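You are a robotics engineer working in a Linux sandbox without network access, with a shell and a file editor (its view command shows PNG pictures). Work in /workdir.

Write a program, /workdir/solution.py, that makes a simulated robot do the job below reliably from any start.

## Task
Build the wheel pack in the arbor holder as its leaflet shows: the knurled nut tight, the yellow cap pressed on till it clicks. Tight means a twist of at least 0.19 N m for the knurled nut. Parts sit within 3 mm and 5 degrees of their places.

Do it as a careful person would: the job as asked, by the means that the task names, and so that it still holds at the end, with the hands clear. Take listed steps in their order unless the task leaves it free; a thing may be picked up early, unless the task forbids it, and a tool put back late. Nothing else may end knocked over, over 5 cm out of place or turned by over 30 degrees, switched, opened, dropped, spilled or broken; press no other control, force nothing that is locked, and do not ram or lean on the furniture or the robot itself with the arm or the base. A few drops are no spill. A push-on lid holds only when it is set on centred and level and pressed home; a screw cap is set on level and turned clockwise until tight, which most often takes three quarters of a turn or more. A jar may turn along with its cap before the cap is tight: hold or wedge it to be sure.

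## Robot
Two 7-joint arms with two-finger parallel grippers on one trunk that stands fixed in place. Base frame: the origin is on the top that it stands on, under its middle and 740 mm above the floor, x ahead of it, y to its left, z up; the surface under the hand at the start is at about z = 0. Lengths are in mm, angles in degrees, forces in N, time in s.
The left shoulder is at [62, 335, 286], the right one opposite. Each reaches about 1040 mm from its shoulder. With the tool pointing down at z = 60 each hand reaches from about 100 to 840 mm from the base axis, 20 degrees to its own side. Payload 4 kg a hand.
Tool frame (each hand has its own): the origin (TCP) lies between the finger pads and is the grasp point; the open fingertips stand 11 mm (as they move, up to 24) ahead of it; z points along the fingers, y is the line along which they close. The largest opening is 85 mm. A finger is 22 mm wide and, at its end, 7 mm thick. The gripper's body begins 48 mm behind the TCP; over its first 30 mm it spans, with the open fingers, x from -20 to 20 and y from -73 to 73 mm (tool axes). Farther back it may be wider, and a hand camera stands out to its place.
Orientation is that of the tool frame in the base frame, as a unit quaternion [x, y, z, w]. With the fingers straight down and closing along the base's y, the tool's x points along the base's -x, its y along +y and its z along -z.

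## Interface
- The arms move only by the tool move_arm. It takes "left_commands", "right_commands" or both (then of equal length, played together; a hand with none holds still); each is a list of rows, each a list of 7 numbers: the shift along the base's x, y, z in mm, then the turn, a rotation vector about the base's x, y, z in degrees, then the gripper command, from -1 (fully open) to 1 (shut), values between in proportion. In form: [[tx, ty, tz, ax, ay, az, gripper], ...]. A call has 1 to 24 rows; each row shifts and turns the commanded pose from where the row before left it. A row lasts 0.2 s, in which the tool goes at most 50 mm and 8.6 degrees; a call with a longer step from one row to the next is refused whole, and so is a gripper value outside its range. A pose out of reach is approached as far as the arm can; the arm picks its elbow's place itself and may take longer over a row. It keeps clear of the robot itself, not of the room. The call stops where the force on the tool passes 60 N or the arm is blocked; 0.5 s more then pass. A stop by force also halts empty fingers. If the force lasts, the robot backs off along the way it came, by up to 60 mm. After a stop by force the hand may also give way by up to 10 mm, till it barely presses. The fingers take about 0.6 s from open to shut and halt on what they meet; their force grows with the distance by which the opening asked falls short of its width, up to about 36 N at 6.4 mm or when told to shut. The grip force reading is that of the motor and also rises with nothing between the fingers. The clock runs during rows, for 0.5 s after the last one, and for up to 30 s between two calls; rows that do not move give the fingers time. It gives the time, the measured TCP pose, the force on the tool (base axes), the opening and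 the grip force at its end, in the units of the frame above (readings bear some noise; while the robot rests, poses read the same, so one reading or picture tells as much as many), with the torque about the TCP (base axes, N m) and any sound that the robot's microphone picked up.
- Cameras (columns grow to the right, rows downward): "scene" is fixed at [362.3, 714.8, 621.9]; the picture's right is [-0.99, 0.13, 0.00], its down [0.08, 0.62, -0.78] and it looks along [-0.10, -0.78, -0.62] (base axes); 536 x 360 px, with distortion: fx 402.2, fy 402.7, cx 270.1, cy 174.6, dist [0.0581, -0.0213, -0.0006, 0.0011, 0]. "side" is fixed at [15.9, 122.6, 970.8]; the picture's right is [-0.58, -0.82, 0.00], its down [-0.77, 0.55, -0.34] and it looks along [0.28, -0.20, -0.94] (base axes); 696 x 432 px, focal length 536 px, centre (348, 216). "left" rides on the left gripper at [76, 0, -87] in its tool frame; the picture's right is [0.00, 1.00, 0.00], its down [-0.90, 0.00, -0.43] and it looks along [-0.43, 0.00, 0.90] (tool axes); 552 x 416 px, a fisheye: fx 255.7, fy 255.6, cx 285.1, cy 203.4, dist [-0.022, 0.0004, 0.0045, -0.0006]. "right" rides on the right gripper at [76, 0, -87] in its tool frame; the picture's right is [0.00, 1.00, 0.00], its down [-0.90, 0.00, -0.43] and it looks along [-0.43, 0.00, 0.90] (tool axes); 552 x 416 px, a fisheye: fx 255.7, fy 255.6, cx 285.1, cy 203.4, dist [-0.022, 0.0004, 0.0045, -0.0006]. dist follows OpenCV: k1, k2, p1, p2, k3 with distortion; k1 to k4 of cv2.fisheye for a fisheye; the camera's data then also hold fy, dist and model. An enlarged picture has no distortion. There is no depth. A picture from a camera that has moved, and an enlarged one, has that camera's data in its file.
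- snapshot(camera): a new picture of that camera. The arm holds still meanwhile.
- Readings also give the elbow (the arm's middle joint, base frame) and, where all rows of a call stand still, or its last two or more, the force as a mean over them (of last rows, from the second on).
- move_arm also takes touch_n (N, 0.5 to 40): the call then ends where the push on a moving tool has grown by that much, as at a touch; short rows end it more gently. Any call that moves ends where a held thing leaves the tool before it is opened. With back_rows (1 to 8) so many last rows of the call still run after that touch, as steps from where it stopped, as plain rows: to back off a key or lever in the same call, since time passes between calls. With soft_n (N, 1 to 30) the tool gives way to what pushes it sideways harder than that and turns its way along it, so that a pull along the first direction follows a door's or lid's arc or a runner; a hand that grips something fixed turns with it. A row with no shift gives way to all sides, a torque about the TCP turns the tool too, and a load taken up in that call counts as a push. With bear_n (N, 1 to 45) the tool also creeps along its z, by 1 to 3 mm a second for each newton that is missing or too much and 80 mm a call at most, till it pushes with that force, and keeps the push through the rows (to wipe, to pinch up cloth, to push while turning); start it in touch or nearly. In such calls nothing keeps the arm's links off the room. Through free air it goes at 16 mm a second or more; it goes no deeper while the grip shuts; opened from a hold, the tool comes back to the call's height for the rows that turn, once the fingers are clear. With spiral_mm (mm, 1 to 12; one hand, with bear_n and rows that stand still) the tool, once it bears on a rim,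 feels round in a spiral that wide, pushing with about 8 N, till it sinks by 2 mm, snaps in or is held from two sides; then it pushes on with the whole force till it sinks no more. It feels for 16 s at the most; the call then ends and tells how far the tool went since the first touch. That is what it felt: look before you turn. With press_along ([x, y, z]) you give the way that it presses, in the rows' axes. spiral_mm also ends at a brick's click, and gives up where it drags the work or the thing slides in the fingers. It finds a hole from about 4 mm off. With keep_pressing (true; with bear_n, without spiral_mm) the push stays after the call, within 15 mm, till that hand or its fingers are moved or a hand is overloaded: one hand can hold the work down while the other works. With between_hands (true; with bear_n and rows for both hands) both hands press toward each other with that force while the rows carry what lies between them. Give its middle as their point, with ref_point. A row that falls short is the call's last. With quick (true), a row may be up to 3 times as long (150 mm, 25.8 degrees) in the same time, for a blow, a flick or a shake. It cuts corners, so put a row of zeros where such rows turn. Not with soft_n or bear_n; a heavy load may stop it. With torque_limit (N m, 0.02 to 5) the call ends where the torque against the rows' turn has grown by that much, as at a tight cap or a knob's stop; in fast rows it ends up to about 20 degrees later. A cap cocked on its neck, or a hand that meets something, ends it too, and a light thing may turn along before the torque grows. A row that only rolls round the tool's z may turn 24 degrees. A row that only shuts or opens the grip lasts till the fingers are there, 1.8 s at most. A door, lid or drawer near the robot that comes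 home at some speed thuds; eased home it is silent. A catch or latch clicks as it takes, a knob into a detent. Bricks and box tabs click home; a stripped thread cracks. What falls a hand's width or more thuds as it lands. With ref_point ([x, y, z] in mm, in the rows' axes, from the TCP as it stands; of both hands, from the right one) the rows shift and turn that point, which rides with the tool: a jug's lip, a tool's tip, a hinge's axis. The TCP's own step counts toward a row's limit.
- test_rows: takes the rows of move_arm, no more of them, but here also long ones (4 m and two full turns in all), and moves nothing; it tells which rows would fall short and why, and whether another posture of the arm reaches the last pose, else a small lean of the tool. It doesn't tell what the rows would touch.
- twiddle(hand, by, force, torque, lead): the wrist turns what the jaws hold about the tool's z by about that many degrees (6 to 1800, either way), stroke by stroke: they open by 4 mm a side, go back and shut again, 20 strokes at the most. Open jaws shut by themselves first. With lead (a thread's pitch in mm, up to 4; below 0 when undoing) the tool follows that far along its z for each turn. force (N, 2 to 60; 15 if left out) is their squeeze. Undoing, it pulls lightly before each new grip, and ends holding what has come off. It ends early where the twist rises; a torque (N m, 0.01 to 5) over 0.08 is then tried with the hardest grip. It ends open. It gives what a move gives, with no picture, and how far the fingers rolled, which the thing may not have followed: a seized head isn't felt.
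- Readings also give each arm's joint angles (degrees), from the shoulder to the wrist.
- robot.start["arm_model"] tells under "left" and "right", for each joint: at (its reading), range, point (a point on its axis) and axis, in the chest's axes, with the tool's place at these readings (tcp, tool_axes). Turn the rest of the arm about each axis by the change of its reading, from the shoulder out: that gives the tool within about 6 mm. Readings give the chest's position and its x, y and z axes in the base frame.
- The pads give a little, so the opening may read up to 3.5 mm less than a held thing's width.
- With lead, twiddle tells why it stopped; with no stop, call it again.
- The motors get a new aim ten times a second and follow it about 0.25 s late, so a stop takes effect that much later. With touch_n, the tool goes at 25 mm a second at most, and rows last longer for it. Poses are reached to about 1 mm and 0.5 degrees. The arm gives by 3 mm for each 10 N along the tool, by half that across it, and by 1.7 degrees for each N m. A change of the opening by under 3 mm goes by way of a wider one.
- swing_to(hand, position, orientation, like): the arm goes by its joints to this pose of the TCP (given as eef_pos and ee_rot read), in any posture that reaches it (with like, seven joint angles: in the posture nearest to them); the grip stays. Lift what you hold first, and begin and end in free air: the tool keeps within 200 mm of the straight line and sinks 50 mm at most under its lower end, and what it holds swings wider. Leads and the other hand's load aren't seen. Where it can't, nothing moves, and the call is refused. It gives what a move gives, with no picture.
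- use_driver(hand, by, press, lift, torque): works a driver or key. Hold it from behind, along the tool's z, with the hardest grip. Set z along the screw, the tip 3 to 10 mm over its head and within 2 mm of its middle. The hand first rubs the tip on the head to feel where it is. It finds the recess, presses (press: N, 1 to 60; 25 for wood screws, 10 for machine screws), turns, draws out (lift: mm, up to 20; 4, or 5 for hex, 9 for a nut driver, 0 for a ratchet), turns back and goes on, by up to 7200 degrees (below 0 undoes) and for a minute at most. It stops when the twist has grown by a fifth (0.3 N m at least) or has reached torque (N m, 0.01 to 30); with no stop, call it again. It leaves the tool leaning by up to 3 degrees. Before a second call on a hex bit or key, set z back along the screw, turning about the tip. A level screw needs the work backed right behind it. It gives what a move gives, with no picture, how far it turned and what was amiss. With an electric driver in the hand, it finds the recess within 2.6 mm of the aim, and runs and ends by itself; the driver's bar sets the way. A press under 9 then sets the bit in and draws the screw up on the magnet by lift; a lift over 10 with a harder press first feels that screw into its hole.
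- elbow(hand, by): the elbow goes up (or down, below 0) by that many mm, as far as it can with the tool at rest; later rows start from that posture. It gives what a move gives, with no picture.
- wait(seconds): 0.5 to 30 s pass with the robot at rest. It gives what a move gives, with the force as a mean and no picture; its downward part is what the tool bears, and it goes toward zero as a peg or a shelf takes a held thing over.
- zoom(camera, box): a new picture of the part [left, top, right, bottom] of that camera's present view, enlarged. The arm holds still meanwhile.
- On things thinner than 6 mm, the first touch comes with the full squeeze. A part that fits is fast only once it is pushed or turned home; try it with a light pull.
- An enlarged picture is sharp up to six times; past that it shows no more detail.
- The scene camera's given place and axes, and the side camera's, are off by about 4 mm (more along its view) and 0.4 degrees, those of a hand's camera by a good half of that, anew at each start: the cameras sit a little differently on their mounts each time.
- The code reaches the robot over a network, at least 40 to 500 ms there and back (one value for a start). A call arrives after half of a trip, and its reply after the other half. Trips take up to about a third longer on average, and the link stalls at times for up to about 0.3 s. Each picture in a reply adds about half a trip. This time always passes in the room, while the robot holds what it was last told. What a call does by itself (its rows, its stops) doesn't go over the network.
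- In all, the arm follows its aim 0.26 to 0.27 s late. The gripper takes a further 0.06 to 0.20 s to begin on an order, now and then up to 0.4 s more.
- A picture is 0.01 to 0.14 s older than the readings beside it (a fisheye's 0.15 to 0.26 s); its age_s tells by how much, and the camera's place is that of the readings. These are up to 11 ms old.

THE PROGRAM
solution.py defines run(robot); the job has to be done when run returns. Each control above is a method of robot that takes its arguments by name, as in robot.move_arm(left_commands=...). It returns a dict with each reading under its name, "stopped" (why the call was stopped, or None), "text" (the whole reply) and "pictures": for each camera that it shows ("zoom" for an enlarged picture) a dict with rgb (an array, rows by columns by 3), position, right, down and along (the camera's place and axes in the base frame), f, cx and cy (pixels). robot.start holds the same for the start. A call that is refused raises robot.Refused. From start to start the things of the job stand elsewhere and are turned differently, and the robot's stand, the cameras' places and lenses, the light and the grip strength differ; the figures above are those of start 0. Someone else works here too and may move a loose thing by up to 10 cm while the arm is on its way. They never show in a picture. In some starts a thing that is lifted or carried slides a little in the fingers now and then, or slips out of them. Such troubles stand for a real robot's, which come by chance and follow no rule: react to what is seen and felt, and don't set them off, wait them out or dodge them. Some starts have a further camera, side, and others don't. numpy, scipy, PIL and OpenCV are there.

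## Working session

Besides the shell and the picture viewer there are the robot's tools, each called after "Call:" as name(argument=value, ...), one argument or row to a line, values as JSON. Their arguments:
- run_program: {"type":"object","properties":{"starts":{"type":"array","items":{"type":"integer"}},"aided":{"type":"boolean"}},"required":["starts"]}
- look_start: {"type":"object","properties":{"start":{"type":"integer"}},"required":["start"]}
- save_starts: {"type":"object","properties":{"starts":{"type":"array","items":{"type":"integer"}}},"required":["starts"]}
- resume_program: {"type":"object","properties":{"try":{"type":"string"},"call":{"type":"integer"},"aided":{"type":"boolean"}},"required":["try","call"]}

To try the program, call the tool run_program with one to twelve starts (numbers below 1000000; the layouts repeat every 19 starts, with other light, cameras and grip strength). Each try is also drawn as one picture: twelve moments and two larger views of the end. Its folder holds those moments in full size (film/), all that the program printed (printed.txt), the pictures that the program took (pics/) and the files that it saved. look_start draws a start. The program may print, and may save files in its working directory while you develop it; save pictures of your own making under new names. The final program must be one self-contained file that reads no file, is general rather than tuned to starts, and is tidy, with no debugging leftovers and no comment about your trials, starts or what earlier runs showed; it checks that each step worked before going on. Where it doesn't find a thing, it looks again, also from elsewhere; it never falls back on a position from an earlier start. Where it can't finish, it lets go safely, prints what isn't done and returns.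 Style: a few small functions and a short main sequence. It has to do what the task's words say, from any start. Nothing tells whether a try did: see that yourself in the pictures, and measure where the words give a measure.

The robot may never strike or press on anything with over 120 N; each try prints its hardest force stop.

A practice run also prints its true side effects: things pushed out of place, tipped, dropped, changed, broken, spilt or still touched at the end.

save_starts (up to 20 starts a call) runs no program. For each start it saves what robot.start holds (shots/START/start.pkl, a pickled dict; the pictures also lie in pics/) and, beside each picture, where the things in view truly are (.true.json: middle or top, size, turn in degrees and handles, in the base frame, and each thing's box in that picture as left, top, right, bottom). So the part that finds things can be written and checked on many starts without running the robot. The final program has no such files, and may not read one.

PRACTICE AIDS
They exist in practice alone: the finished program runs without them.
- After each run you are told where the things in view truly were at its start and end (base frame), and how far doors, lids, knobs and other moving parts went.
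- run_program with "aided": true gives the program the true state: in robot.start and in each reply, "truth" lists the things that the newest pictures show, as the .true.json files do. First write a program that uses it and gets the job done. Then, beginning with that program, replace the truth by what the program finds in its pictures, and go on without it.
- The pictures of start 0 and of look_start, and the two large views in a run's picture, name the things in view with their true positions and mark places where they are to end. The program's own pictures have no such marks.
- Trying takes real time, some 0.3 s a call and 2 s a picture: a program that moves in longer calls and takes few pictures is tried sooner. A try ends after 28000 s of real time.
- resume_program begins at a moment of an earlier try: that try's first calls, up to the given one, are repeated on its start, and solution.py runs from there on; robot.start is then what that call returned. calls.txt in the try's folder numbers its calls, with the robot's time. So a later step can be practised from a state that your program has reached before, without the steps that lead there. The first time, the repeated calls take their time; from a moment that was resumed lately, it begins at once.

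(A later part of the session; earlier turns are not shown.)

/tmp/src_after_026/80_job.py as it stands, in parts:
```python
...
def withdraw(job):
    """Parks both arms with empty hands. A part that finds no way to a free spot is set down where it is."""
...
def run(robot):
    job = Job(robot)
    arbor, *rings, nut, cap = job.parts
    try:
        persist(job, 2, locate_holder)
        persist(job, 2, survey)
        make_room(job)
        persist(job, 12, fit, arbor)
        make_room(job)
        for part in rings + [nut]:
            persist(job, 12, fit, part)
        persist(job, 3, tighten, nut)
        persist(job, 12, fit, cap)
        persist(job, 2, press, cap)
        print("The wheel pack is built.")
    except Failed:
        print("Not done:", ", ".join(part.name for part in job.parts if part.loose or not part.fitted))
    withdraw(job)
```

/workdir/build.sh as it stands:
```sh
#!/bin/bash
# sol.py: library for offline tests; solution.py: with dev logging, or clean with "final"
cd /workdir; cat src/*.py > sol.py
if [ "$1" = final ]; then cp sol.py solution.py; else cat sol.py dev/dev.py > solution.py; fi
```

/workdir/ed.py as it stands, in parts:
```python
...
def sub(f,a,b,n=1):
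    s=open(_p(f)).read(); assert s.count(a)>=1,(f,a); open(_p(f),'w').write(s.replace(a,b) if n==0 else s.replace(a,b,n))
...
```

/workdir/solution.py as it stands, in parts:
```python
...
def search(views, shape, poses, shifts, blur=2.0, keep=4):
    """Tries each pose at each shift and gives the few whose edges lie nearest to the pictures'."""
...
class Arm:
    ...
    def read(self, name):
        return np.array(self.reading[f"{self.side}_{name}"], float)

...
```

```bash
cd /workdir && python3 - <<'EOF'
from ed import *
sub('src/80_job.py','''if part.loose or not part.fitted))
    withdraw(job)''','''if part.loose or not part.fitted))
    finally:
        withdraw(job)''')
EOF
./build.sh final; python3 - <<'EOF'
import ast,re,collections
s=open('/workdir/solution.py').read(); t=ast.parse(s)
names=collections.Counter(n.id for n in ast.walk(t) if isinstance(n,ast.Name) and isinstance(n.ctx,ast.Load))
attrs=collections.Counter(n.attr for n in ast.walk(t) if isinstance(n,ast.Attribute) and isinstance(n.ctx,ast.Load))
for n in ast.walk(t):
    if isinstance(n,(ast.FunctionDef,ast.ClassDef)) and not names[n.name]+attrs[n.name] and not n.name.startswith('__'): print('unused def',n.name)
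    if isinstance(n,ast.Attribute) and isinstance(n.ctx,ast.Store) and not attrs[n.attr]: print('unused attr',n.attr)
    if isinstance(n,(ast.Import,ast.ImportFrom)):
        for a in n.names:
            if not names[a.asname or a.name]: print('unused import',a.name)
    if isinstance(n,ast.FunctionDef):
        used={x.id for x in ast.walk(n) if isinstance(x,ast.Name) and isinstance(x.ctx,ast.Load)}
        for a in n.args.args:
            if a.arg not in used and a.arg!='self': print('unused arg',n.name,a.arg)
        for x in ast.walk(n):
            if isinstance(x,ast.Name) and isinstance(x.ctx,ast.Store) and x.id not in used and x.id!='_': print('unused local',n.name,x.id)
        if n.end_lineno-n.lineno>27: print('long',n.name,n.end_lineno-n.lineno+1)
for n in t.body:
    if isinstance(n,ast.Assign):
        for x in ast.walk(n):
            if isinstance(x,ast.Name) and isinstance(x.ctx,ast.Store) and not names[x.id]: print('unused const',x.id)
L=s.split('\n'); print(len(L),'lines; longest',max(map(len,L)), sum(len(l)>130 for l in L))
print([l for l in L if re.search(r'open\(|pickle|truth|start \d|trial|debug|TODO|print\(',l)])
EOF
tail -25 solution.py
```

```text
unused def run
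1779 lines; longest 143 20
['            print(f"{failure}".capitalize() + ".")', '        print("The wheel pack is built.")', '        print("Not done:", ", ".join(part.name for part in job.parts if part.loose or not part.fitted))']
        let_go(arm)
    for arm in job.arms:
        with suppress(Failed):
            park(job, arm)


def run(robot):
    job = Job(robot)
    arbor, *rings, nut, cap = job.parts
    try:
        persist(job, 2, locate_holder)
        persist(job, 2, survey)
        make_room(job)
        persist(job, 12, fit, arbor)
        make_room(job)
        for part in rings + [nut]:
            persist(job, 12, fit, part)
        persist(job, 3, tighten, nut)
        persist(job, 12, fit, cap)
        persist(job, 2, press, cap)
        print("The wheel pack is built.")
    except Failed:
        print("Not done:", ", ".join(part.name for part in job.parts if part.loose or not part.fitted))
    finally:
        withdraw(job)
```

Call:
run_program(
  starts=[133,134,135,136,137,138,139,140,141,142],
)

```text
start 133: the program ran to its end; ended at 1631 s after 722 calls; force stops 0; side effects: none; picture: runs/027_start133/film.png
truly, at the start (base frame, mm): wheel arbor middle [287.0, 215.0, 23.0], turned 0.0 degrees; blue spacer middle [214.0, 163.0, 15.0], turned -7.0 degrees; wide grinding wheel middle [204.0, -175.0, 30.0], turned -93.0 degrees; black spacer middle [166.0, 47.0, 12.0], turned 24.0 degrees; narrow grinding wheel middle [287.0, -109.0, 28.0], turned -93.0 degrees; red spacer middle [244.0, 339.0, 16.0], turned -75.0 degrees; cup grinding wheel middle [364.0, -177.0, 38.0], turned -93.0 degrees; brass bush middle [148.0, 200.0, 14.0], turned 144.0 degrees; knurled nut middle [417.0, 78.0, 8.0], turned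 -128.0 degrees; thread cap middle [225.0, -254.0, 9.0], turned -115.0 degrees; wheel carton middle [628.0, 85.0, 440.0], turned -94.0 degrees; wheel carton middle [624.0, 218.0, 440.0], turned -86.0 degrees; wheel pack leaflet middle [579.0, 40.0, 133.0], turned -90.0 degrees; wheel board middle [285.0, -144.0, 15.0], turned -93.0 degrees; spacer board middle [336.0, 245.0, 13.0], turned -92.0 degrees; long hose middle [390.0, 415.0, 51.0], turned -90.0 degrees
truly, at the end (base frame, mm): wheel arbor middle [315.0, 40.0, 114.0], turned -2.0 degrees; blue spacer middle [315.0, 40.0, 72.0], turned 2.0 degrees; wide grinding wheel middle [315.0, 40.0, 85.0], turned -61.0 degrees; black spacer middle [315.0, 40.0, 103.0], turned 35.0 degrees; narrow grinding wheel middle [315.0, 40.0, 119.0], turned -65.0 degrees; red spacer middle [315.0, 40.0, 132.0], turned -48.0 degrees; cup grinding wheel middle [315.0, 40.0, 155.0], turned -137.0 degrees; brass bush middle [315.0, 40.0, 161.0], turned 95.0 degrees; knurled nut middle [315.0, 40.0, 184.0], turned -137.0 degrees; thread cap middle [315.0, 40.0, 204.0], turned -57.0 degrees
The arbor needs another grip.
The red spacer slipped.
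The right arm was stopped on its way.
The wheel pack is built.

start 134: the program ran to its end; ended at 1357 s after 560 calls; force stops 0; side effects: none; picture: runs/027_start134/film.png
truly, at the start (base frame, mm): wheel arbor middle [397.0, 259.0, 92.0], turned 50.0 degrees; blue spacer middle [250.0, 56.0, 8.0], turned 150.0 degrees; wide grinding wheel middle [158.0, -177.0, 30.0], turned -108.0 degrees; black spacer middle [201.0, 160.0, 12.0], turned -104.0 degrees; narrow grinding wheel middle [255.0, -135.0, 28.0], turned -108.0 degrees; red spacer middle [488.0, 88.0, 21.0], turned -127.0 degrees; cup grinding wheel middle [312.0, -221.0, 38.0], turned -108.0 degrees; brass bush middle [442.0, -47.0, 14.0], turned 118.0 degrees; knurled nut middle [477.0, 9.0, 8.0], turned -91.0 degrees; thread cap middle [139.0, -95.0, 21.0], turned -133.0 degrees; wheel carton middle [678.0, 35.0, 440.0], turned -94.0 degrees; wheel carton middle [674.0, 168.0, 440.0], turned -86.0 degrees; wheel pack leaflet middle [626.0, -21.0, 133.0], turned -90.0 degrees; wheel carton middle [682.0, 300.0, 440.0], turned -90.0 degrees; spacer board middle [365.0, 155.0, 13.0], turned -90.0 degrees; long hose middle [440.0, 365.0, 51.0], turned -90.0 degrees
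truly, at the end (base frame, mm): wheel arbor middle [365.0, -10.0, 114.0], turned -2.0 degrees; blue spacer middle [365.0, -10.0, 72.0], turned 108.0 degrees; wide grinding wheel middle [365.0, -10.0, 85.0], turned -70.0 degrees; black spacer middle [365.0, -10.0, 103.0], turned -149.0 degrees; narrow grinding wheel middle [365.0, -10.0, 119.0], turned -99.0 degrees; red spacer middle [365.0, -10.0, 132.0], turned -158.0 degrees; cup grinding wheel middle [365.0, -10.0, 155.0], turned -129.0 degrees; brass bush middle [365.0, -10.0, 161.0], turned 149.0 degrees; knurled nut middle [365.0, -10.0, 184.0], turned -65.0 degrees; thread cap middle [365.0, -10.0, 204.0], turned -108.0 degrees
The wheel pack is built.

start 135: the program ran to its end; ended at 1456 s after 618 calls; force stops 0; side effects: none; picture: runs/027_start135/film.png
truly, at the start (base frame, mm): wheel arbor middle [309.0, 239.0, 104.0], turned -69.0 degrees; blue spacer middle [204.0, 28.0, 8.0], turned 46.0 degrees; wide grinding wheel middle [305.0, -305.0, 30.0], turned -68.0 degrees; black spacer middle [458.0, 72.0, 12.0], turned 2.0 degrees; narrow grinding wheel middle [353.0, -210.0, 28.0], turned -68.0 degrees; red spacer middle [242.0, 113.0, 21.0], turned -25.0 degrees; cup grinding wheel middle [452.0, -241.0, 38.0], turned -68.0 degrees; brass bush middle [454.0, -24.0, 14.0], turned -48.0 degrees; knurled nut middle [212.0, 225.0, 20.0], turned 81.0 degrees; thread cap middle [364.0, -116.0, 9.0], turned 173.0 degrees; wheel carton middle [674.0, 168.0, 440.0], turned -86.0 degrees; wheel carton middle [678.0, 35.0, 440.0], turned -94.0 degrees; wheel board middle [366.0, -243.0, 15.0], turned -68.0 degrees; wheel carton middle [682.0, 300.0, 440.0], turned -90.0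 degrees; wheel pack leaflet middle [629.0, -10.0, 133.0], turned -90.0 degrees; long hose middle [440.0, 365.0, 51.0], turned -90.0 degrees
truly, at the end (base frame, mm): wheel arbor middle [365.0, -10.0, 114.0], turned -92.0 degrees; blue spacer middle [365.0, -10.0, 72.0], turned 26.0 degrees; wide grinding wheel middle [365.0, -10.0, 85.0], turned -61.0 degrees; black spacer middle [365.0, -10.0, 103.0], turned -17.0 degrees; narrow grinding wheel middle [365.0, -10.0, 119.0], turned -93.0 degrees; red spacer middle [365.0, -10.0, 132.0], turned -66.0 degrees; cup grinding wheel middle [365.0, -10.0, 155.0], turned -20.0 degrees; brass bush middle [365.0, -10.0, 161.0], turned -29.0 degrees; knurled nut middle [365.0, -10.0, 184.0], turned 17.0 degrees; thread cap middle [365.0, -10.0, 204.0], turned 61.0 degrees
The yellow cap needs another grip.
The yellow cap slipped.
The wheel pack is built.

start 136: the program ran to its end; ended at 1373 s after 602 calls; force stops 0; side effects: none; picture: runs/027_start136/film.png
truly, at the start (base frame, mm): wheel arbor middle [254.0, 137.0, 104.0], turned -62.0 degrees; blue spacer middle [249.0, -43.0, 8.0], turned -95.0 degrees; wide grinding wheel middle [196.0, -266.0, 30.0], turned -91.0 degrees; black spacer middle [147.0, -89.0, 12.0], turned 129.0 degrees; narrow grinding wheel middle [277.0, -197.0, 28.0], turned -91.0 degrees; red spacer middle [147.0, 157.0, 9.0], turned 54.0 degrees; cup grinding wheel middle [356.0, -263.0, 38.0], turned -91.0 degrees; brass bush middle [327.0, 255.0, 15.0], turned -1.0 degrees; knurled nut middle [173.0, 54.0, 8.0], turned -174.0 degrees; thread cap middle [348.0, -361.0, 9.0], turned 21.0 degrees; wheel carton middle [624.0, 118.0, 440.0], turned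 -86.0 degrees; wheel carton middle [628.0, -15.0, 440.0], turned -94.0 degrees; wheel carton middle [632.0, 250.0, 440.0], turned -90.0 degrees; wheel pack leaflet middle [572.0, -65.0, 133.0], turned -88.0 degrees; wheel carton middle [628.0, 383.0, 440.0], turned -92.0 degrees; wheel board middle [277.0, -232.0, 15.0], turned -91.0 degrees
truly, at the end (base frame, mm): wheel arbor middle [315.0, -60.0, 114.0], turned -92.0 degrees; blue spacer middle [315.0, -60.0, 72.0], turned -88.0 degrees; wide grinding wheel middle [315.0, -60.0, 85.0], turned -67.0 degrees; black spacer middle [315.0, -60.0, 103.0], turned 157.0 degrees; narrow grinding wheel middle [315.0, -60.0, 119.0], turned -68.0 degrees; red spacer middle [315.0, -60.0, 132.0], turned 29.0 degrees; cup grinding wheel middle [315.0, -60.0, 155.0], turned -87.0 degrees; brass bush middle [315.0, -60.0, 161.0], turned -48.0 degrees; knurled nut middle [315.0, -60.0, 184.0], turned -173.0 degrees; thread cap middle [315.0, -60.0, 204.0], turned 61.0 degrees
The knurled nut slipped.
The wheel pack is built.

start 137: the program ran to its end; ended at 1367 s after 565 calls; force stops 0; side effects: none; picture: runs/027_start137/film.png
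truly, at the start (base frame, mm): wheel arbor middle [531.0, 249.0, 92.0], turned 78.0 degrees; blue spacer middle [427.0, -56.0, 8.0], turned -167.0 degrees; wide grinding wheel middle [303.0, -213.0, 30.0], turned -90.0 degrees; black spacer middle [496.0, -26.0, 12.0], turned -61.0 degrees; narrow grinding wheel middle [384.0, -144.0, 28.0], turned -90.0 degrees; red spacer middle [371.0, 299.0, 9.0], turned -145.0 degrees; cup grinding wheel middle [464.0, -209.0, 38.0], turned -90.0 degrees; brass bush middle [199.0, 240.0, 14.0], turned 79.0 degrees; knurled nut middle [224.0, 80.0, 8.0], turned 178.0 degrees; thread cap middle [212.0, -224.0, 9.0], turned 112.0 degrees; wheel carton middle [674.0, 168.0, 440.0], turned -86.0 degrees; spacer board middle [343.0, 195.0, 13.0], turned -86.0 degrees; wheel carton middle [678.0, 35.0, 440.0], turned -94.0 degrees; wheel carton middle [682.0, 300.0, 440.0], turned -90.0 degrees; long hose middle [440.0, 365.0, 51.0], turned -90.0 degrees; medium hose middle [380.0, 365.0, 42.0], turned -90.0 degrees
truly, at the end (base frame, mm): wheel arbor middle [365.0, -10.0, 114.0], turned 88.0 degrees; blue spacer middle [365.0, -10.0, 72.0], turned 138.0 degrees; wide grinding wheel middle [365.0, -10.0, 85.0], turned -78.0 degrees; black spacer middle [365.0, -10.0, 103.0], turned -48.0 degrees; narrow grinding wheel middle [365.0, -10.0, 119.0], turned -121.0 degrees; red spacer middle [365.0, -10.0, 132.0], turned 168.0 degrees; cup grinding wheel middle [365.0, -10.0, 155.0], turned -62.0 degrees; brass bush middle [365.0, -10.0, 161.0], turned 82.0 degrees; knurled nut middle [365.0, -10.0, 184.0], turned 138.0 degrees; thread cap middle [365.0, -10.0, 204.0], turned 118.0 degrees
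The wheel pack is built.

start 138: the program ran to its end; ended at 1419 s after 537 calls; force stops 0; side effects: none; picture: runs/027_start138/film.png
truly, at the start (base frame, mm): wheel arbor middle [214.0, 133.0, 92.0], turned -63.0 degrees; blue spacer middle [491.0, 167.0, 8.0], turned -102.0 degrees; wide grinding wheel middle [241.0, -137.0, 30.0], turned -91.0 degrees; black spacer middle [278.0, 381.0, 18.0], turned -170.0 degrees; narrow grinding wheel middle [322.0, -68.0, 28.0], turned -91.0 degrees; red spacer middle [216.0, 247.0, 9.0], turned 125.0 degrees; cup grinding wheel middle [401.0, -134.0, 38.0], turned -91.0 degrees; brass bush middle [379.0, 161.0, 14.0], turned -146.0 degrees; knurled nut middle [285.0, 23.0, 8.0], turned -88.0 degrees; thread cap middle [357.0, 5.0, 9.0], turned 152.0 degrees; wheel board middle [321.0, -103.0, 15.0], turned -91.0 degrees; wheel carton middle [678.0, 135.0, 440.0], turned -94.0 degrees; wheel carton middle [674.0, 268.0, 440.0], turned -86.0 degrees; wheel pack leaflet middle [629.0, 90.0, 133.0], turned -90.0 degrees; spacer board middle [382.0, 289.0, 13.0], turned -89.0 degrees; wheel carton middle [682.0, 400.0, 440.0], turned -90.0 degrees
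truly, at the end (base frame, mm): wheel arbor middle [365.0, 90.0, 114.0], turned -92.0 degrees; blue spacer middle [365.0, 90.0, 72.0], turned -111.0 degrees; wide grinding wheel middle [365.0, 90.0, 85.0], turned -61.0 degrees; black spacer middle [365.0, 90.0, 103.0], turned 113.0 degrees; narrow grinding wheel middle [365.0, 90.0, 119.0], turned -82.0 degrees; red spacer middle [365.0, 90.0, 132.0], turned 89.0 degrees; cup grinding wheel middle [365.0, 90.0, 155.0], turned -79.0 degrees; brass bush middle [365.0, 90.0, 161.0], turned 165.0 degrees; knurled nut middle [365.0, 90.0, 184.0], turned -76.0 degrees; thread cap middle [365.0, 90.0, 204.0], turned -179.0 degrees
The wheel pack is built.

start 139: the program ran to its end; ended at 1645 s after 618 calls; force stops 1, the hardest at 71 N; side effects: none; picture: runs/027_start139/film.png
truly, at the start (base frame, mm): wheel arbor middle [352.0, 288.0, 23.0], turned 0.0 degrees; blue spacer middle [238.0, 79.0, 14.0], turned 134.0 degrees; wide grinding wheel middle [290.0, -335.0, 30.0], turned -90.0 degrees; black spacer middle [473.0, -115.0, 12.0], turned -9.0 degrees; narrow grinding wheel middle [370.0, -265.0, 28.0], turned -90.0 degrees; red spacer middle [353.0, -181.0, 9.0], turned -126.0 degrees; cup grinding wheel middle [450.0, -330.0, 38.0], turned -90.0 degrees; brass bush middle [199.0, -3.0, 14.0], turned 140.0 degrees; knurled nut middle [241.0, -119.0, 8.0], turned -63.0 degrees; thread cap middle [296.0, -401.0, 9.0], turned 124.0 degrees; wheel carton middle [678.0, -65.0, 440.0], turned -94.0 degrees; wheel carton middle [674.0, 68.0, 440.0], turned -86.0 degrees; wheel pack leaflet middle [629.0, -110.0, 133.0], turned -90.0 degrees; wheel carton middle [682.0, 200.0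, 440.0], turned -90.0 degrees; wheel board middle [370.0, -300.0, 15.0], turned -90.0 degrees; spacer board middle [376.0, 86.0, 13.0], turned -91.0 degrees
truly, at the end (base frame, mm): wheel arbor middle [365.0, -110.0, 114.0], turned 178.0 degrees; blue spacer middle [365.0, -110.0, 72.0], turned 88.0 degrees; wide grinding wheel middle [365.0, -110.0, 85.0], turned -138.0 degrees; black spacer middle [365.0, -110.0, 103.0], turned 12.0 degrees; narrow grinding wheel middle [365.0, -110.0, 119.0], turned -86.0 degrees; red spacer middle [365.0, -110.0, 132.0], turned -69.0 degrees; cup grinding wheel middle [365.0, -110.0, 155.0], turned -21.0 degrees; brass bush middle [365.0, -110.0, 161.0], turned 103.0 degrees; knurled nut middle [365.0, -110.0, 184.0], turned -44.0 degrees; thread cap middle [365.0, -110.0, 204.0], turned 127.0 degrees
The arbor needs another grip.
The left arm was stopped on its way.
The wide wheel slipped.
The wheel pack is built.

start 140: the program ran to its end; ended at 1754 s after 622 calls; force stops 0; side effects: none; picture: runs/027_start140/film.png
truly, at the start (base frame, mm): wheel arbor middle [510.0, 401.0, 17.0], turned -178.0 degrees; blue spacer middle [281.0, 91.0, 8.0], turned 14.0 degrees; wide grinding wheel middle [189.0, -194.0, 30.0], turned -107.0 degrees; black spacer middle [228.0, 285.0, 12.0], turned 166.0 degrees; narrow grinding wheel middle [286.0, -151.0, 28.0], turned -107.0 degrees; red spacer middle [364.0, 177.0, 21.0], turned 102.0 degrees; cup grinding wheel middle [344.0, -236.0, 38.0], turned -107.0 degrees; brass bush middle [479.0, 74.0, 14.0], turned -7.0 degrees; knurled nut middle [338.0, 70.0, 8.0], turned 177.0 degrees; thread cap middle [216.0, -38.0, 9.0], turned 95.0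 degrees; wheel carton middle [678.0, 35.0, 440.0], turned -94.0 degrees; wheel carton middle [674.0, 168.0, 440.0], turned -86.0 degrees; spacer board middle [386.0, 189.0, 13.0], turned -91.0 degrees; wheel pack leaflet middle [630.0, -26.0, 133.0], turned -90.0 degrees; wheel board middle [276.0, -184.0, 15.0], turned -107.0 degrees; wheel carton middle [682.0, 300.0, 440.0], turned -90.0 degrees
truly, at the end (base frame, mm): wheel arbor middle [365.0, -10.0, 114.0], turned -2.0 degrees; blue spacer middle [365.0, -10.0, 72.0], turned -16.0 degrees; wide grinding wheel middle [365.0, -10.0, 85.0], turned -81.0 degrees; black spacer middle [365.0, -10.0, 103.0], turned 164.0 degrees; narrow grinding wheel middle [365.0, -10.0, 119.0], turned -91.0 degrees; red spacer middle [365.0, -10.0, 132.0], turned 121.0 degrees; cup grinding wheel middle [365.0, -10.0, 155.0], turned -89.0 degrees; brass bush middle [365.0, -10.0, 161.0], turned -21.0 degrees; knurled nut middle [365.0, -10.0, 184.0], turned 155.0 degrees; thread cap middle [365.0, -10.0, 204.0], turned 99.0 degrees
The arbor needs another grip.
The arbor needs another grip.
The wheel pack is built.

start 141: the program ran to its end; ended at 1357 s after 565 calls; force stops 0; side effects: none; picture: runs/027_start141/film.png
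truly, at the start (base frame, mm): wheel arbor middle [384.0, 142.0, 104.0], turned -126.0 degrees; blue spacer middle [216.0, 303.0, 8.0], turned -83.0 degrees; wide grinding wheel middle [245.0, -157.0, 30.0], turned -98.0 degrees; black spacer middle [492.0, 400.0, 12.0], turned 138.0 degrees; narrow grinding wheel middle [334.0, -98.0, 28.0], turned -98.0 degrees; red spacer middle [316.0, 144.0, 16.0], turned -178.0 degrees; cup grinding wheel middle [404.0, -173.0, 38.0], turned -98.0 degrees; brass bush middle [474.0, 22.0, 14.0], turned 52.0 degrees; knurled nut middle [485.0, 131.0, 8.0], turned -109.0 degrees; thread cap middle [243.0, 128.0, 9.0], turned -14.0 degrees; wheel board middle [329.0, -133.0, 15.0], turned -98.0 degrees; wheel carton middle [674.0, 267.0, 440.0], turned -86.0 degrees; wheel carton middle [678.0, 135.0, 440.0], turned -94.0 degrees; spacer board middle [370.0, 280.0, 13.0], turned -90.0 degrees; wheel pack leaflet middle [629.0, 90.0, 133.0], turned -90.0 degrees; wheel carton middle [682.0, 400.0, 440.0], turned -90.0 degrees
truly, at the end (base frame, mm): wheel arbor middle [365.0, 90.0, 114.0], turned -92.0 degrees; blue spacer middle [365.0, 90.0, 72.0], turned 165.0 degrees; wide grinding wheel middle [365.0, 90.0, 85.0], turned -71.0 degrees; black spacer middle [365.0, 90.0, 103.0], turned 49.0 degrees; narrow grinding wheel middle [365.0, 90.0, 119.0], turned -83.0 degrees; red spacer middle [365.0, 90.0, 132.0], turned 179.0 degrees; cup grinding wheel middle [365.0, 90.0, 155.0], turned -56.0 degrees; brass bush middle [365.0, 90.0, 161.0], turned 58.0 degrees; knurled nut middle [365.0, 90.0, 184.0], turned -144.0 degrees; thread cap middle [365.0, 90.0, 204.0], turned -22.0 degrees
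The wheel pack is built.

start 142: the program ran to its end; ended at 1457 s after 607 calls; force stops 0; side effects: none; picture: runs/027_start142/film.png
truly, at the start (base frame, mm): wheel arbor middle [411.0, 288.0, 104.0], turned -101.0 degrees; blue spacer middle [438.0, -46.0, 8.0], turned 125.0 degrees; wide grinding wheel middle [227.0, -250.0, 30.0], turned -80.0 degrees; black spacer middle [204.0, 56.0, 12.0], turned -56.0 degrees; narrow grinding wheel middle [294.0, -167.0, 28.0], turned -80.0 degrees; red spacer middle [420.0, 30.0, 16.0], turned 54.0 degrees; cup grinding wheel middle [384.0, -217.0, 38.0], turned -80.0 degrees; brass bush middle [215.0, 269.0, 14.0], turned -33.0 degrees; knurled nut middle [189.0, 199.0, 8.0], turned 170.0 degrees; thread cap middle [267.0, 50.0, 9.0], turned -35.0 degrees; wheel carton middle [674.0, 168.0, 440.0], turned -86.0 degrees; wheel carton middle [682.0, 300.0, 440.0], turned -90.0 degrees; wheel pack leaflet middle [630.0, 18.0, 133.0], turned -91.0 degrees; wheel carton middle [678.0, 35.0, 440.0], turned -94.0 degrees; long hose middle [440.0, 365.0, 51.0], turned -90.0 degrees; spacer board middle [373.0, 214.0, 13.0], turned -88.0 degrees
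truly, at the end (base frame, mm): wheel arbor middle [365.0, -10.0, 114.0], turned 178.0 degrees; blue spacer middle [365.0, -10.0, 72.0], turned -1.0 degrees; wide grinding wheel middle [365.0, -10.0, 85.0], turned -62.0 degrees; black spacer middle [365.0, -10.0, 103.0], turned -86.0 degrees; narrow grinding wheel middle [365.0, -10.0, 119.0], turned -61.0 degrees; red spacer middle [365.0, -10.0, 132.0], turned 13.0 degrees; cup grinding wheel middle [365.0, -10.0, 155.0], turned -124.0 degrees; brass bush middle [365.0, -10.0, 161.0], turned -107.0 degrees; knurled nut middle [365.0, -10.0, 184.0], turned 155.0 degrees; thread cap middle [365.0, -10.0, 204.0], turned -51.0 degrees
The blue spacer slipped.
The wheel pack is built.
```

```bash
cd /workdir && cp solution.py /tmp/final_027.py && cp solution.py runs/final_027.py; ls runs/027_start139 | head; ls runs/027_start139/pics | wc -l; ls runs/027_start139/film; head -5 runs/027_start139/calls.txt; grep -n -i "stop" runs/027_start139/calls.txt | grep -i swing | cut -c1-400;  grep -n -i "stop" runs/027_start133/calls.txt | grep -i swing | cut -c1-400; cat rp.py
```

```text
calls.txt
film
film.png
pics
printed.txt
solution.py
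238
00_0s.png
01_47s.png
02_93s.png
03_152s.png
04_272s.png
05_386s.png
06_531s.png
07_735s.png
08_969s.png
09_1207s.png
10_1481s.png
11_1645s.png
1 1.9 s swing_to
2 8.9 s swing_to
3 17.1 s swing_to
4 20.0 s swing_to
5 23.4 s swing_to
# offline access to a run's zoom pictures: Run(dir).view(call), .tool(call), .lines(regex)
import types,re,glob,json,pickle,os,numpy as np,cv2
from PIL import Image
from sol import *
import sol
from dat import draw
np.set_printoptions(suppress=True,precision=1,linewidth=220)
def arr(s): return np.array([float(x) for x in re.findall(r'-?\d+\.?\d*',s)])
class Run:
    def __init__(s,d):
        s.d=d=glob.glob(f'/workdir/runs/{d}*')[0]; s.name=os.path.basename(d)
        calls=[int(l.split()[0]) for l in open(d+'/calls.txt') if l.split()[-1]=='zoom']
        fs=sorted(glob.glob(d+'/pics/*zoom.png'),key=lambda f:int(os.path.basename(f).split('_')[0]))
        s.log=[(int(m[1]),m[2]) for m in (re.match(r'\[(\d+) \d+s\] (.*)',l) for l in open(d+'/log.txt',errors='ignore')) if m]
        for k,t in s.log:
            if 'REFUSED' in t: calls=[c+(c>=k) for c in calls]
        s.file=dict(zip(calls[-len(fs):],fs)) if len(fs)<=len(calls) else None
        s.lens=pickle.load(open(d+'/lens.pkl','rb')); s.white={k:white_of(v) for k,v in s.lens.items()}
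        sts=sorted(glob.glob(d+'/state_*.pkl'),key=lambda f:int(f.split('_')[-1][:-4])); s.states={int(f.split('_')[-1][:-4]):f for f in sts}
        st=pickle.load(open(sts[0],'rb')); s.arm={a['side']:a for a in st['arms']}; s.holder=st['holder']; s.cam={}
        moves={k:t for k,t in s.log if t.startswith('    ') and t[4] in 'lr'}; ks=np.array(sorted(moves)); D={'left':[],'right':[]}
        for c in sorted(s.file)[:200]:
            t=moves[ks[ks<c].max()]; eef=arr(re.search(r'\[([-\d.]+, [-\d.]+, [-\d.]+)\] F',t)[1]); h='left' if t[4]=='l' else 'right'
            cam=camera_of(json.load(open(s.file[c][:-3]+'json'))); D[h].append(cam[0]-eef-cam[1]@s.arm[h]['camera'][1].T@CAMERA)
        for h,a in s.arm.items(): s.cam[h]=types.SimpleNamespace(white=s.white[h],mount=a['mount'],offset=np.mean(D[h],0),camera=(CAMERA,a['camera'][1]))
    def side(s,n):
        l=[t for k,t in s.log if k<=n and t.startswith('    ') and t[4] in 'lr'][-1]; return 'left' if l[4]=='l' else 'right'
    def pic(s,n):
        f=s.file[n]; p=json.load(open(f[:-3]+'json')); p['rgb']=np.array(Image.open(f).convert('RGB')); return p
    def view(s,n):
        h=s.side(n); v=View(s.pic(n),s.cam[h]); v.n=n; return v
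    def before(s,n,k): return [s.view(c) for c in sorted(c for c in s.file if c<=n)[-k:]]
    def tool(s,n): return compose(s.view(n).given,inverse(s.cam[s.side(n)].camera))
    def lines(s,rx): return [(k,t) for k,t in s.log if re.match(rx,t)]
    def state(s,n): return pickle.load(open(s.states[max(k for k in s.states if k<=n)],'rb'))
    def survey(s,n):
        # the overview pictures that precede call n
        cs=sorted(c for c in s.file if c<=n); out=[]
        for c in cs[::-1]:
            if json.load(open(s.file[c][:-3]+'json'))['f']>600 or (out and any(c<=k<out[-1] and not t.startswith('    ') for k,t in s.log)): break
            out.append(c)
        return [s.view(c) for c in out[::-1]]
def true_of(t):
    m=re.search(r'TRUE \[(.*?)\] (\d+) ([\d.]+)',t); return (arr(m[1]),float(m[2]),float(m[3])) if m else None
def tiles(ims,cols,out='/tmp/a.png'):
    ims=list(ims); ims+=[0*ims[0]]*(-len(ims)%cols); Image.fromarray(np.vstack([np.hstack(ims[i:i+cols]) for i in range(0,len(ims),cols)])).save(out)
```

```bash
cd /workdir && sed -n 84,260p runs/027_start139/calls.txt | awk '{printf "%s:%s:%s  ",$1,$2,substr($4,1,2)} NR%12==0{print ""}'; echo; ls runs/027_start139/pics | grep png | tr '\n' ' '
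```

```text
84:159.9:wa  85:160.1:zo  86:191.6:mo  87:194.0:sw  88:197.0:sw  89:198.3:wa  90:198.6:zo  91:202.7:sw  92:206.7:sw  93:208.0:wa  94:208.2:zo  95:230.1:mo  
96:234.0:sw  97:242.3:mo  98:243.2:mo  99:244.2:mo  100:245.5:wa  101:245.8:zo  102:248.0:mo  103:250.0:mo  104:251.8:mo  105:253.5:mo  106:255.5:mo  107:259.9:mo  
108:266.1:sw  109:272.2:sw  110:283.6:mo  111:286.2:mo  112:288.0:mo  113:291.8:mo  114:295.5:mo  115:299.8:sw  116:301.0:wa  117:301.3:zo  118:307.6:sw  119:313.6:sw  
120:314.9:wa  121:315.2:zo  122:320.8:mo  123:327.9:sw  124:336.6:mo  125:337.9:wa  126:338.1:zo  127:340.4:mo  128:342.4:mo  129:344.2:mo  130:345.8:mo  131:347.8:mo  
132:350.3:mo  133:351.6:wa  134:351.8:zo  135:355.9:sw  136:359.7:sw  137:363.3:sw  138:365.3:sw  139:369.6:mo  140:370.9:wa  141:371.1:zo  142:372.5:mo  143:374.0:mo  
144:375.7:mo  145:377.2:mo  146:378.8:mo  147:380.4:mo  148:383.9:mo  149:385.9:mo  150:389.3:sw  151:391.7:sw  152:393.4:mo  153:394.8:mo  154:398.8:sw  155:400.0:wa  
156:400.2:zo  157:406.3:sw  158:412.2:sw  159:413.5:wa  160:413.7:zo  161:422.4:mo  162:424.1:sw  163:429.1:sw  164:433.5:sw  165:434.8:wa  166:435.0:zo  167:440.8:sw  
168:442.1:wa  169:442.3:zo  170:445.9:mo  171:452.0:sw  172:460.3:mo  173:461.3:mo  174:462.5:wa  175:462.8:zo  176:465.1:mo  177:467.1:mo  178:468.9:mo  179:470.5:mo  
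180:472.5:mo  181:476.2:mo  182:477.5:wa  183:477.8:zo  184:481.3:sw  185:483.0:mo  186:484.3:wa  187:484.5:zo  188:487.6:mo  189:489.1:mo  190:490.7:mo  191:492.2:mo  
192:493.8:mo  193:495.3:mo  194:496.9:mo  195:498.5:mo  196:500.1:mo  197:501.6:mo  198:503.2:mo  199:504.8:mo  200:507.8:mo  201:509.6:mo  202:513.2:sw  203:514.4:wa  
204:514.7:zo  205:524.0:sw  206:525.2:wa  207:525.5:zo  208:530.7:mo  209:534.7:sw  210:540.3:sw  211:541.8:sw  212:543.1:wa  213:543.3:zo  214:546.8:sw  215:548.0:wa  
216:548.3:zo  217:553.3:mo  218:556.9:sw  219:565.3:mo  220:566.4:mo  221:567.7:wa  222:568.0:zo  223:570.3:mo  224:572.3:mo  225:574.1:mo  226:575.8:mo  227:578.7:mo  
228:582.2:mo  229:591.1:sw  230:592.4:wa  231:592.6:zo  232:594.7:sw  233:595.9:wa  234:596.2:zo  235:598.2:sw  236:599.4:wa  237:599.7:zo  238:602.5:sw  239:605.3:sw  
240:607.8:sw  241:610.3:sw  242:611.5:wa  243:611.8:zo  244:613.9:sw  245:615.1:wa  246:615.4:zo  247:618.0:sw  248:619.2:wa  249:619.5:zo  250:622.1:sw  251:623.4:wa  
252:623.6:zo  253:625.9:sw  254:627.2:wa  255:627.5:zo  256:629.5:sw  257:630.7:wa  258:630.9:zo  259:638.0:mo  260:640.4:sw  
000_left.png 000_right.png 000_scene.png 000_side.png 010_zoom.png 014_zoom.png 018_zoom.png 022_zoom.png 026_zoom.png 032_zoom.png 036_zoom.png 040_zoom.png 045_zoom.png 048_zoom.png 052_zoom.png 055_zoom.png 059_zoom.png 062_zoom.png 066_zoom.png 069_zoom.png 073_zoom.png 076_zoom.png 080_zoom.png 083_zoom.png 087_zoom.png 090_zoom.png 095_zoom.png 099_zoom.png 102_zoom.png 105_zoom.png 111_zoom.png 116_zoom.png 125_zoom.png 144_zoom.png 149_zoom.png 155_zoom.png 164_zoom.png 172_zoom.png 188_zoom.png 193_zoom.png 200_zoom.png 203_zoom.png 210_zoom.png 219_zoom.png 223_zoom.png 241_zoom.png 244_zoom.png 251_zoom.png 254_zoom.png 261_zoom.png 270_zoom.png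 274_zoom.png 277_zoom.png 283_zoom.png 286_zoom.png 289_zoom.png 292_zoom.png 295_zoom.png 299_zoom.png 306_zoom.png 309_zoom.png 315_zoom.png 323_zoom.png 328_zoom.png 341_zoom.png 346_zoom.png 350_zoom.png 354_zoom.png 360_zoom.png 368_zoom.png 372_zoom.png 386_zoom.png 390_zoom.png 394_zoom.png 398_zoom.png 405_zoom.png 413_zoom.png 417_zoom.png 428_zoom.png 432_zoom.png 439_zoom.png 442_zoom.png 449_zoom.png 457_zoom.png 461_zoom.png 474_zoom.png 477_zoom.png 481_zoom.png 485_zoom.png 491_zoom.png 500_zoom.png 504_zoom.png 514_zoom.png 517_zoom.png 521_zoom.png 524_zoom.png 530_zoom.png 538_zoom.png 542_zoom.png 552_zoom.png 555_zoom.png 560_zoom.png 565_zoom.png 570_zoom.png 578_zoom.png 582_zoom.png 594_zoom.png 598_zoom.png 616_zoom.png 620_zoom.png 624_zoom.png 627_zoom.png 632_zoom.png 640_zoom.png 645_zoom.png 656_zoom.png 660_zoom.png 670_zoom.png 674_zoom.png 
```

View /workdir/runs/027_start139/film.png

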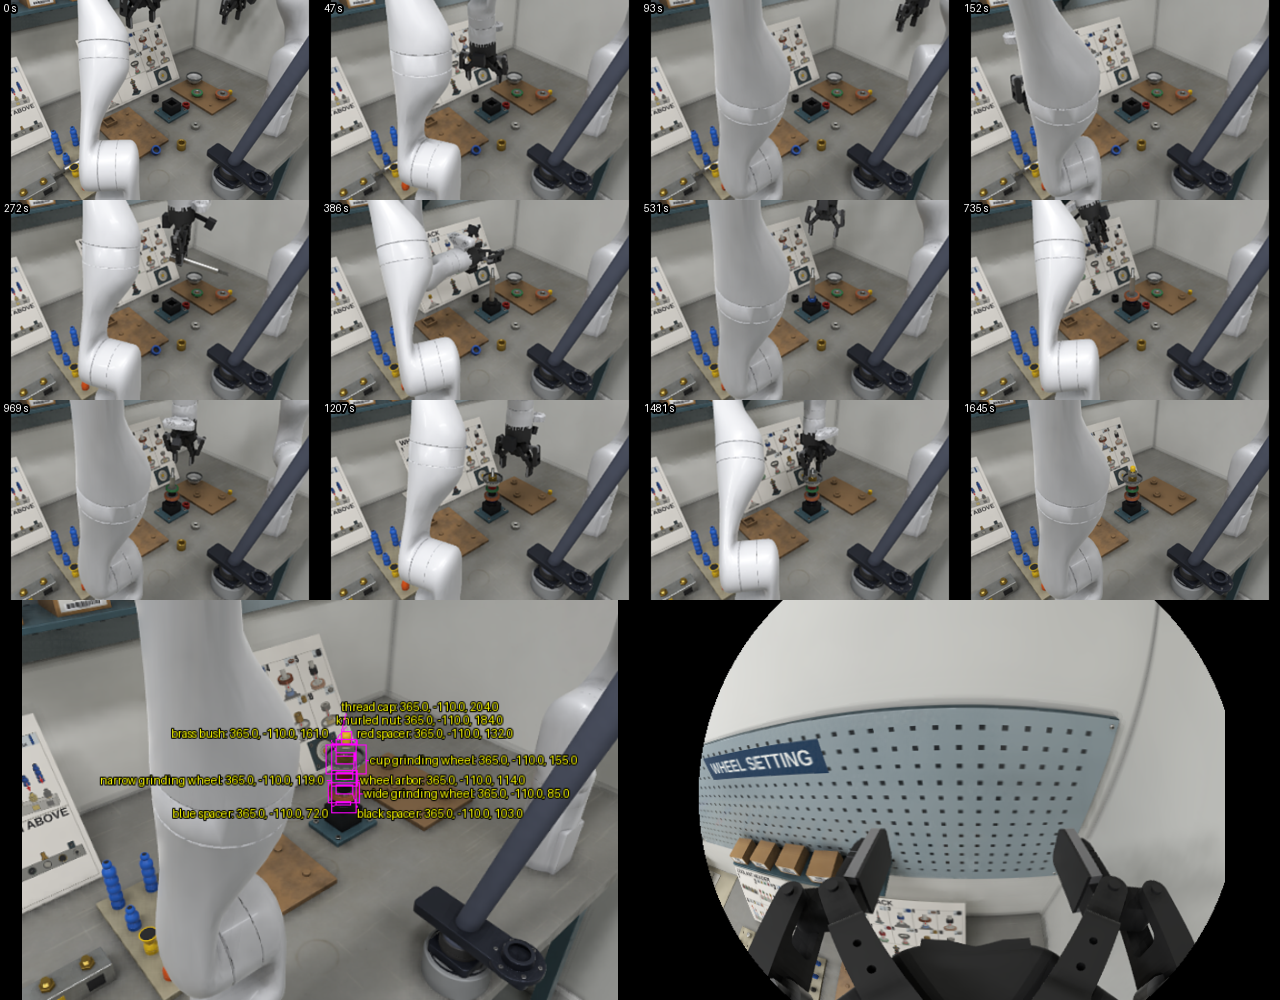

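```bash
cd /workdir && awk '{k=substr($4,1,2); if (p=="sw" && k=="mo") print prev, "->", $0; p=k; prev=$0}' runs/027_start133/calls.txt | head -60; sed -n 100,420p runs/027_start133/calls.txt | awk '{printf "%s:%s:%s  ",$1,$2,substr($4,1,2)} NR%14==0{print ""}'
cat > solution.py <<'EOF'
def run(robot):
    print(robot.start["text"])
    print(robot.start["stopped"])
    for camera in ("scene", "side", "left", "right"):
        try:
            robot.snapshot(camera=camera)
        except robot.Refused as refusal:
            print(refusal)
    raise SystemExit("probe only")
EOF
```

```text
99 211.2 s swing_to -> 100 219.2 s move_arm
112 238.1 s swing_to -> 113 244.4 s move_arm
130 295.2 s swing_to -> 131 303.8 s move_arm
145 324.9 s swing_to -> 146 329.0 s move_arm
176 392.9 s swing_to -> 177 401.4 s move_arm
190 420.6 s swing_to -> 191 422.2 s move_arm
222 488.7 s swing_to -> 223 497.0 s move_arm
235 515.3 s swing_to -> 236 517.0 s move_arm
270 595.6 s swing_to -> 271 604.2 s move_arm
284 622.6 s swing_to -> 285 624.1 s move_arm
318 688.7 s swing_to -> 319 696.5 s move_arm
332 714.7 s swing_to -> 333 716.3 s move_arm
363 778.6 s swing_to -> 364 787.0 s move_arm
477 974.2 s swing_to -> 478 982.5 s move_arm
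492 1005.3 s swing_to -> 493 1010.0 s move_arm
525 1076.4 s swing_to -> 526 1083.6 s move_arm
539 1103.5 s swing_to -> 540 1105.0 s move_arm
569 1157.4 s swing_to -> 570 1165.6 s move_arm
584 1185.1 s swing_to -> 585 1186.7 s move_arm
611 1236.8 s swing_to -> 612 1245.2 s move_arm
624 1262.3 s swing_to -> 625 1263.9 s move_arm
643 1291.9 s swing_to -> 644 1293.6 s move_arm
676 1548.7 s swing_to -> 677 1557.0 s move_arm
690 1576.7 s swing_to -> 691 1578.2 s move_arm
709 1606.7 s swing_to -> 710 1608.0 s move_arm
100:219.2:mo  101:220.2:wa  102:220.3:zo  103:222.4:mo  104:224.3:mo  105:225.9:mo  106:227.3:mo  107:228.9:mo  108:231.3:mo  109:232.4:wa  110:232.4:zo  111:235.4:sw  112:238.1:sw  113:244.4:mo  
114:246.6:mo  115:247.4:mo  116:248.2:mo  117:249.6:mo  118:253.2:mo  119:256.7:mo  120:258.6:sw  121:259.8:wa  122:259.8:zo  123:267.0:sw  124:274.0:sw  125:275.1:wa  126:275.2:zo  127:279.9:mo  
128:286.4:sw  129:293.0:sw  130:295.2:sw  131:303.8:mo  132:304.6:mo  133:305.7:wa  134:305.8:zo  135:307.9:mo  136:309.7:mo  137:311.3:mo  138:312.1:mo  139:313.8:mo  140:315.6:mo  141:318.0:mo  
142:319.1:wa  143:319.1:zo  144:322.2:sw  145:324.9:sw  146:329.0:mo  147:330.1:wa  148:330.2:zo  149:331.5:mo  150:333.0:mo  151:334.1:mo  152:335.3:mo  153:339.7:mo  154:340.9:mo  155:342.0:mo  
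156:346.3:mo  157:347.7:mo  158:349.1:mo  159:350.5:mo  160:353.5:mo  161:355.2:mo  162:358.7:sw  163:359.8:wa  164:359.9:zo  165:369.1:sw  166:370.2:wa  167:370.2:zo  168:373.1:mo  169:375.6:sw  
170:376.6:wa  171:376.7:zo  172:381.4:sw  173:382.5:wa  174:382.6:zo  175:386.0:mo  176:392.9:sw  177:401.4:mo  178:402.2:mo  179:403.3:wa  180:403.4:zo  181:405.5:mo  182:407.3:mo  183:408.9:mo  
184:409.7:mo  185:411.3:mo  186:413.1:mo  187:416.9:mo  188:418.0:wa  189:418.1:zo  190:420.6:sw  191:422.2:mo  192:423.3:wa  193:423.4:zo  194:426.2:mo  195:427.7:mo  196:429.1:mo  197:430.5:mo  
198:431.9:mo  199:433.3:mo  200:434.7:mo  201:436.1:mo  202:437.5:mo  203:438.9:mo  204:440.5:mo  205:443.3:mo  206:445.0:mo  207:448.7:sw  208:449.8:wa  209:449.8:zo  210:458.7:sw  211:459.8:wa  
212:459.9:zo  213:463.9:mo  214:466.7:sw  215:467.8:wa  216:467.9:zo  217:474.1:sw  218:480.3:sw  219:481.3:wa  220:481.4:zo  221:485.8:mo  222:488.7:sw  223:497.0:mo  224:497.8:mo  225:498.9:wa  
226:499.0:zo  227:501.2:mo  228:503.0:mo  229:504.8:mo  230:506.2:mo  231:508.0:mo  232:511.4:mo  233:512.5:wa  234:512.6:zo  235:515.3:sw  236:517.0:mo  237:518.1:wa  238:518.2:zo  239:521.0:mo  
240:522.4:mo  241:523.8:mo  242:525.2:mo  243:526.6:mo  244:528.0:mo  245:529.5:mo  246:530.9:mo  247:532.3:mo  248:533.7:mo  249:536.5:mo  250:538.2:mo  251:541.6:sw  252:542.7:wa  253:542.8:zo  
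254:548.1:sw  255:553.3:sw  256:554.4:wa  257:554.5:zo  258:560.1:mo  259:561.5:sw  260:565.6:sw  261:568.2:sw  262:570.8:sw  263:571.9:wa  264:572.0:zo  265:577.5:sw  266:578.6:wa  267:578.7:zo  
268:583.6:mo  269:589.7:sw  270:595.6:sw  271:604.2:mo  272:605.2:wa  273:605.3:zo  274:607.5:mo  275:609.1:mo  276:610.7:mo  277:611.5:mo  278:612.3:mo  279:613.7:mo  280:615.5:mo  281:619.1:mo  
282:620.2:wa  283:620.3:zo  284:622.6:sw  285:624.1:mo  286:625.2:wa  287:625.3:zo  288:628.1:mo  289:628.9:mo  290:630.3:mo  291:631.7:mo  292:633.1:mo  293:634.5:mo  294:635.9:mo  295:637.3:mo  
296:638.7:mo  297:640.5:mo  298:643.1:mo  299:644.8:mo  300:647.7:sw  301:648.8:wa  302:648.9:zo  303:654.4:sw  304:659.8:sw  305:660.8:wa  306:660.9:zo  307:663.6:mo  308:665.3:sw  309:670.5:sw  
310:674.4:sw  311:675.6:sw  312:676.7:wa  313:676.8:zo  314:682.5:sw  315:683.5:wa  316:683.6:zo  317:686.5:mo  318:688.7:sw  319:696.5:mo  320:697.2:mo  321:698.3:wa  322:698.4:zo  323:700.5:mo  
324:702.1:mo  325:703.8:mo  326:704.6:mo  327:706.2:mo  328:708.0:mo  329:711.4:mo  330:712.5:wa  331:712.5:zo  332:714.7:sw  333:716.3:mo  334:717.4:wa  335:717.5:zo  336:720.3:mo  337:721.1:mo  
338:722.5:mo  339:724.0:mo  340:725.4:mo  341:726.8:mo  342:728.8:mo  343:730.2:mo  344:733.0:sw  345:734.1:wa  346:734.2:zo  347:739.8:sw  348:740.8:wa  349:740.9:zo  350:745.2:mo  351:746.9:sw  
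352:751.0:sw  353:753.5:sw  354:755.8:sw  355:757.0:sw  356:758.1:wa  357:758.2:zo  358:762.1:sw  359:765.9:sw  360:767.0:wa  361:767.0:zo  362:770.3:mo  363:778.6:sw  364:787.0:mo  365:787.8:mo  
366:788.7:mo  367:789.7:wa  368:789.8:zo  369:792.0:mo  370:793.6:mo  371:795.4:mo  372:796.2:mo  373:797.6:mo  374:799.4:mo  375:803.0:mo  376:804.1:wa  377:804.2:zo  378:807.2:sw  379:808.1:sw  
380:813.3:sw  381:814.4:wa  382:814.5:zo  383:816.3:sw  384:817.4:wa  385:817.5:zo  386:819.6:sw  387:820.7:wa  388:820.8:zo  389:823.2:sw  390:824.3:wa  391:824.4:zo  392:826.4:sw  393:827.5:wa  
394:827.5:zo  395:829.2:sw  396:830.3:wa  397:830.4:zo  398:832.1:sw  399:833.1:wa  400:833.2:zo  401:834.9:sw  402:835.9:wa  403:836.0:zo  404:837.8:sw  405:838.9:wa  406:839.0:zo  407:840.6:sw  
408:841.7:wa  409:841.8:zo  410:843.7:sw  411:844.8:wa  412:844.8:zo  413:846.6:sw  414:847.6:wa  415:847.7:zo  416:849.5:sw  417:850.5:wa  418:850.6:zo  419:852.4:sw  420:853.5:wa  
```

Call:
resume_program(
  try="027_start139",
  call=151,
)

```text
start 139: the program crashed; ended at 393 s after 4 calls; force stops 1, the hardest at 71 N; side effects: wp arbor is still touched; picture: runs/028_start139/film.png
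truly, at the start (base frame, mm): wheel arbor middle [352.0, 288.0, 23.0], turned 0.0 degrees; blue spacer middle [238.0, 79.0, 14.0], turned 134.0 degrees; wide grinding wheel middle [290.0, -335.0, 30.0], turned -90.0 degrees; black spacer middle [473.0, -115.0, 12.0], turned -9.0 degrees; narrow grinding wheel middle [370.0, -265.0, 28.0], turned -90.0 degrees; red spacer middle [353.0, -181.0, 9.0], turned -126.0 degrees; cup grinding wheel middle [450.0, -330.0, 38.0], turned -90.0 degrees; brass bush middle [199.0, -3.0, 14.0], turned 140.0 degrees; knurled nut middle [241.0, -119.0, 8.0], turned -63.0 degrees; thread cap middle [296.0, -401.0, 9.0], turned 124.0 degrees; wheel carton middle [678.0, -65.0, 440.0], turned -94.0 degrees; wheel carton middle [674.0, 68.0, 440.0], turned -86.0 degrees; wheel pack leaflet middle [629.0, -110.0, 133.0], turned -90.0 degrees; wheel carton middle [682.0, 200.0, 440.0], turned -90.0 degrees; wheel board middle [370.0, -300.0, 15.0], turned -90.0 degrees; spacer board middle [376.0, 86.0, 13.0], turned -91.0 degrees
truly, at the end (base frame, mm): wheel arbor middle [368.0, -107.0, 115.0], turned 180.0 degrees; blue spacer middle [238.0, 79.0, 14.0], turned 134.0 degrees; wide grinding wheel middle [290.0, -335.0, 30.0], turned -90.0 degrees; black spacer middle [473.0, -115.0, 12.0], turned -9.0 degrees; narrow grinding wheel middle [370.0, -265.0, 28.0], turned -90.0 degrees; red spacer middle [353.0, -181.0, 9.0], turned -126.0 degrees; cup grinding wheel middle [450.0, -330.0, 38.0], turned -90.0 degrees; brass bush middle [199.0, -3.0, 14.0], turned 140.0 degrees; knurled nut middle [241.0, -119.0, 8.0], turned -63.0 degrees; thread cap middle [296.0, -401.0, 9.0], turned 124.0 degrees; wheel board middle [370.0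, -300.0, 15.0], turned -90.0 degrees; wheel pack leaflet middle [629.0, -110.0, 133.0], turned -90.0 degrees; spacer board middle [376.0, 86.0, 13.0], turned -91.0 degrees; wheel carton middle [678.0, -65.0, 440.0], turned -94.0 degrees; wheel carton middle [674.0, 68.0, 440.0], turned -86.0 degrees
t: 391.7
left_eef_pos: [387.8, -157.4, 220.9]
left_ee_rot: [-0.277, 0.889, -0.345, 0.12]
left_force: [-4.1, -2.4, 3.2]
left_ft_torque: [0.05, 0.05, 0.24]
left_grip_width: 85.2
left_gripper_force: 0.0
left_joint angles: [61.3, 22.3, 5.2, 114.2, 33.6, 0.9, 54.8]
left_elbow: [143.1, 193.0, 678.8]
right_eef_pos: [430.8, -329.7, 869.8]
right_ee_rot: [0.795, -0.002, 0.607, 0.0]
right_force: [-1.3, 0.3, -0.3]
right_ft_torque: [-0.02, -0.01, 0.01]
right_grip_width: 85.3
right_gripper_force: 0.0
right_joint angles: [-0.1, -14.7, 0.1, 49.4, 0.0, 70.5, -0.1]
right_elbow: [-48.5, -332.8, 691.4]
chest position: [-0.0, 0.3, 285.6]
chest axes: [[1.0, 0.0002, 0.0], [-0.0002, 1.0, 0.0], [0.0, 0.0, 1.0]]
stops so far: 1, the hardest at 71 N
stopped (left hand): the force on the tool passed its limit at 71 N (the readings are from after the stop); the commanded pose is now the measured one
stopped (left hand): the force on the tool passed its limit at 71 N (the readings are from after the stop); the commanded pose is now the measured one
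probe only
```

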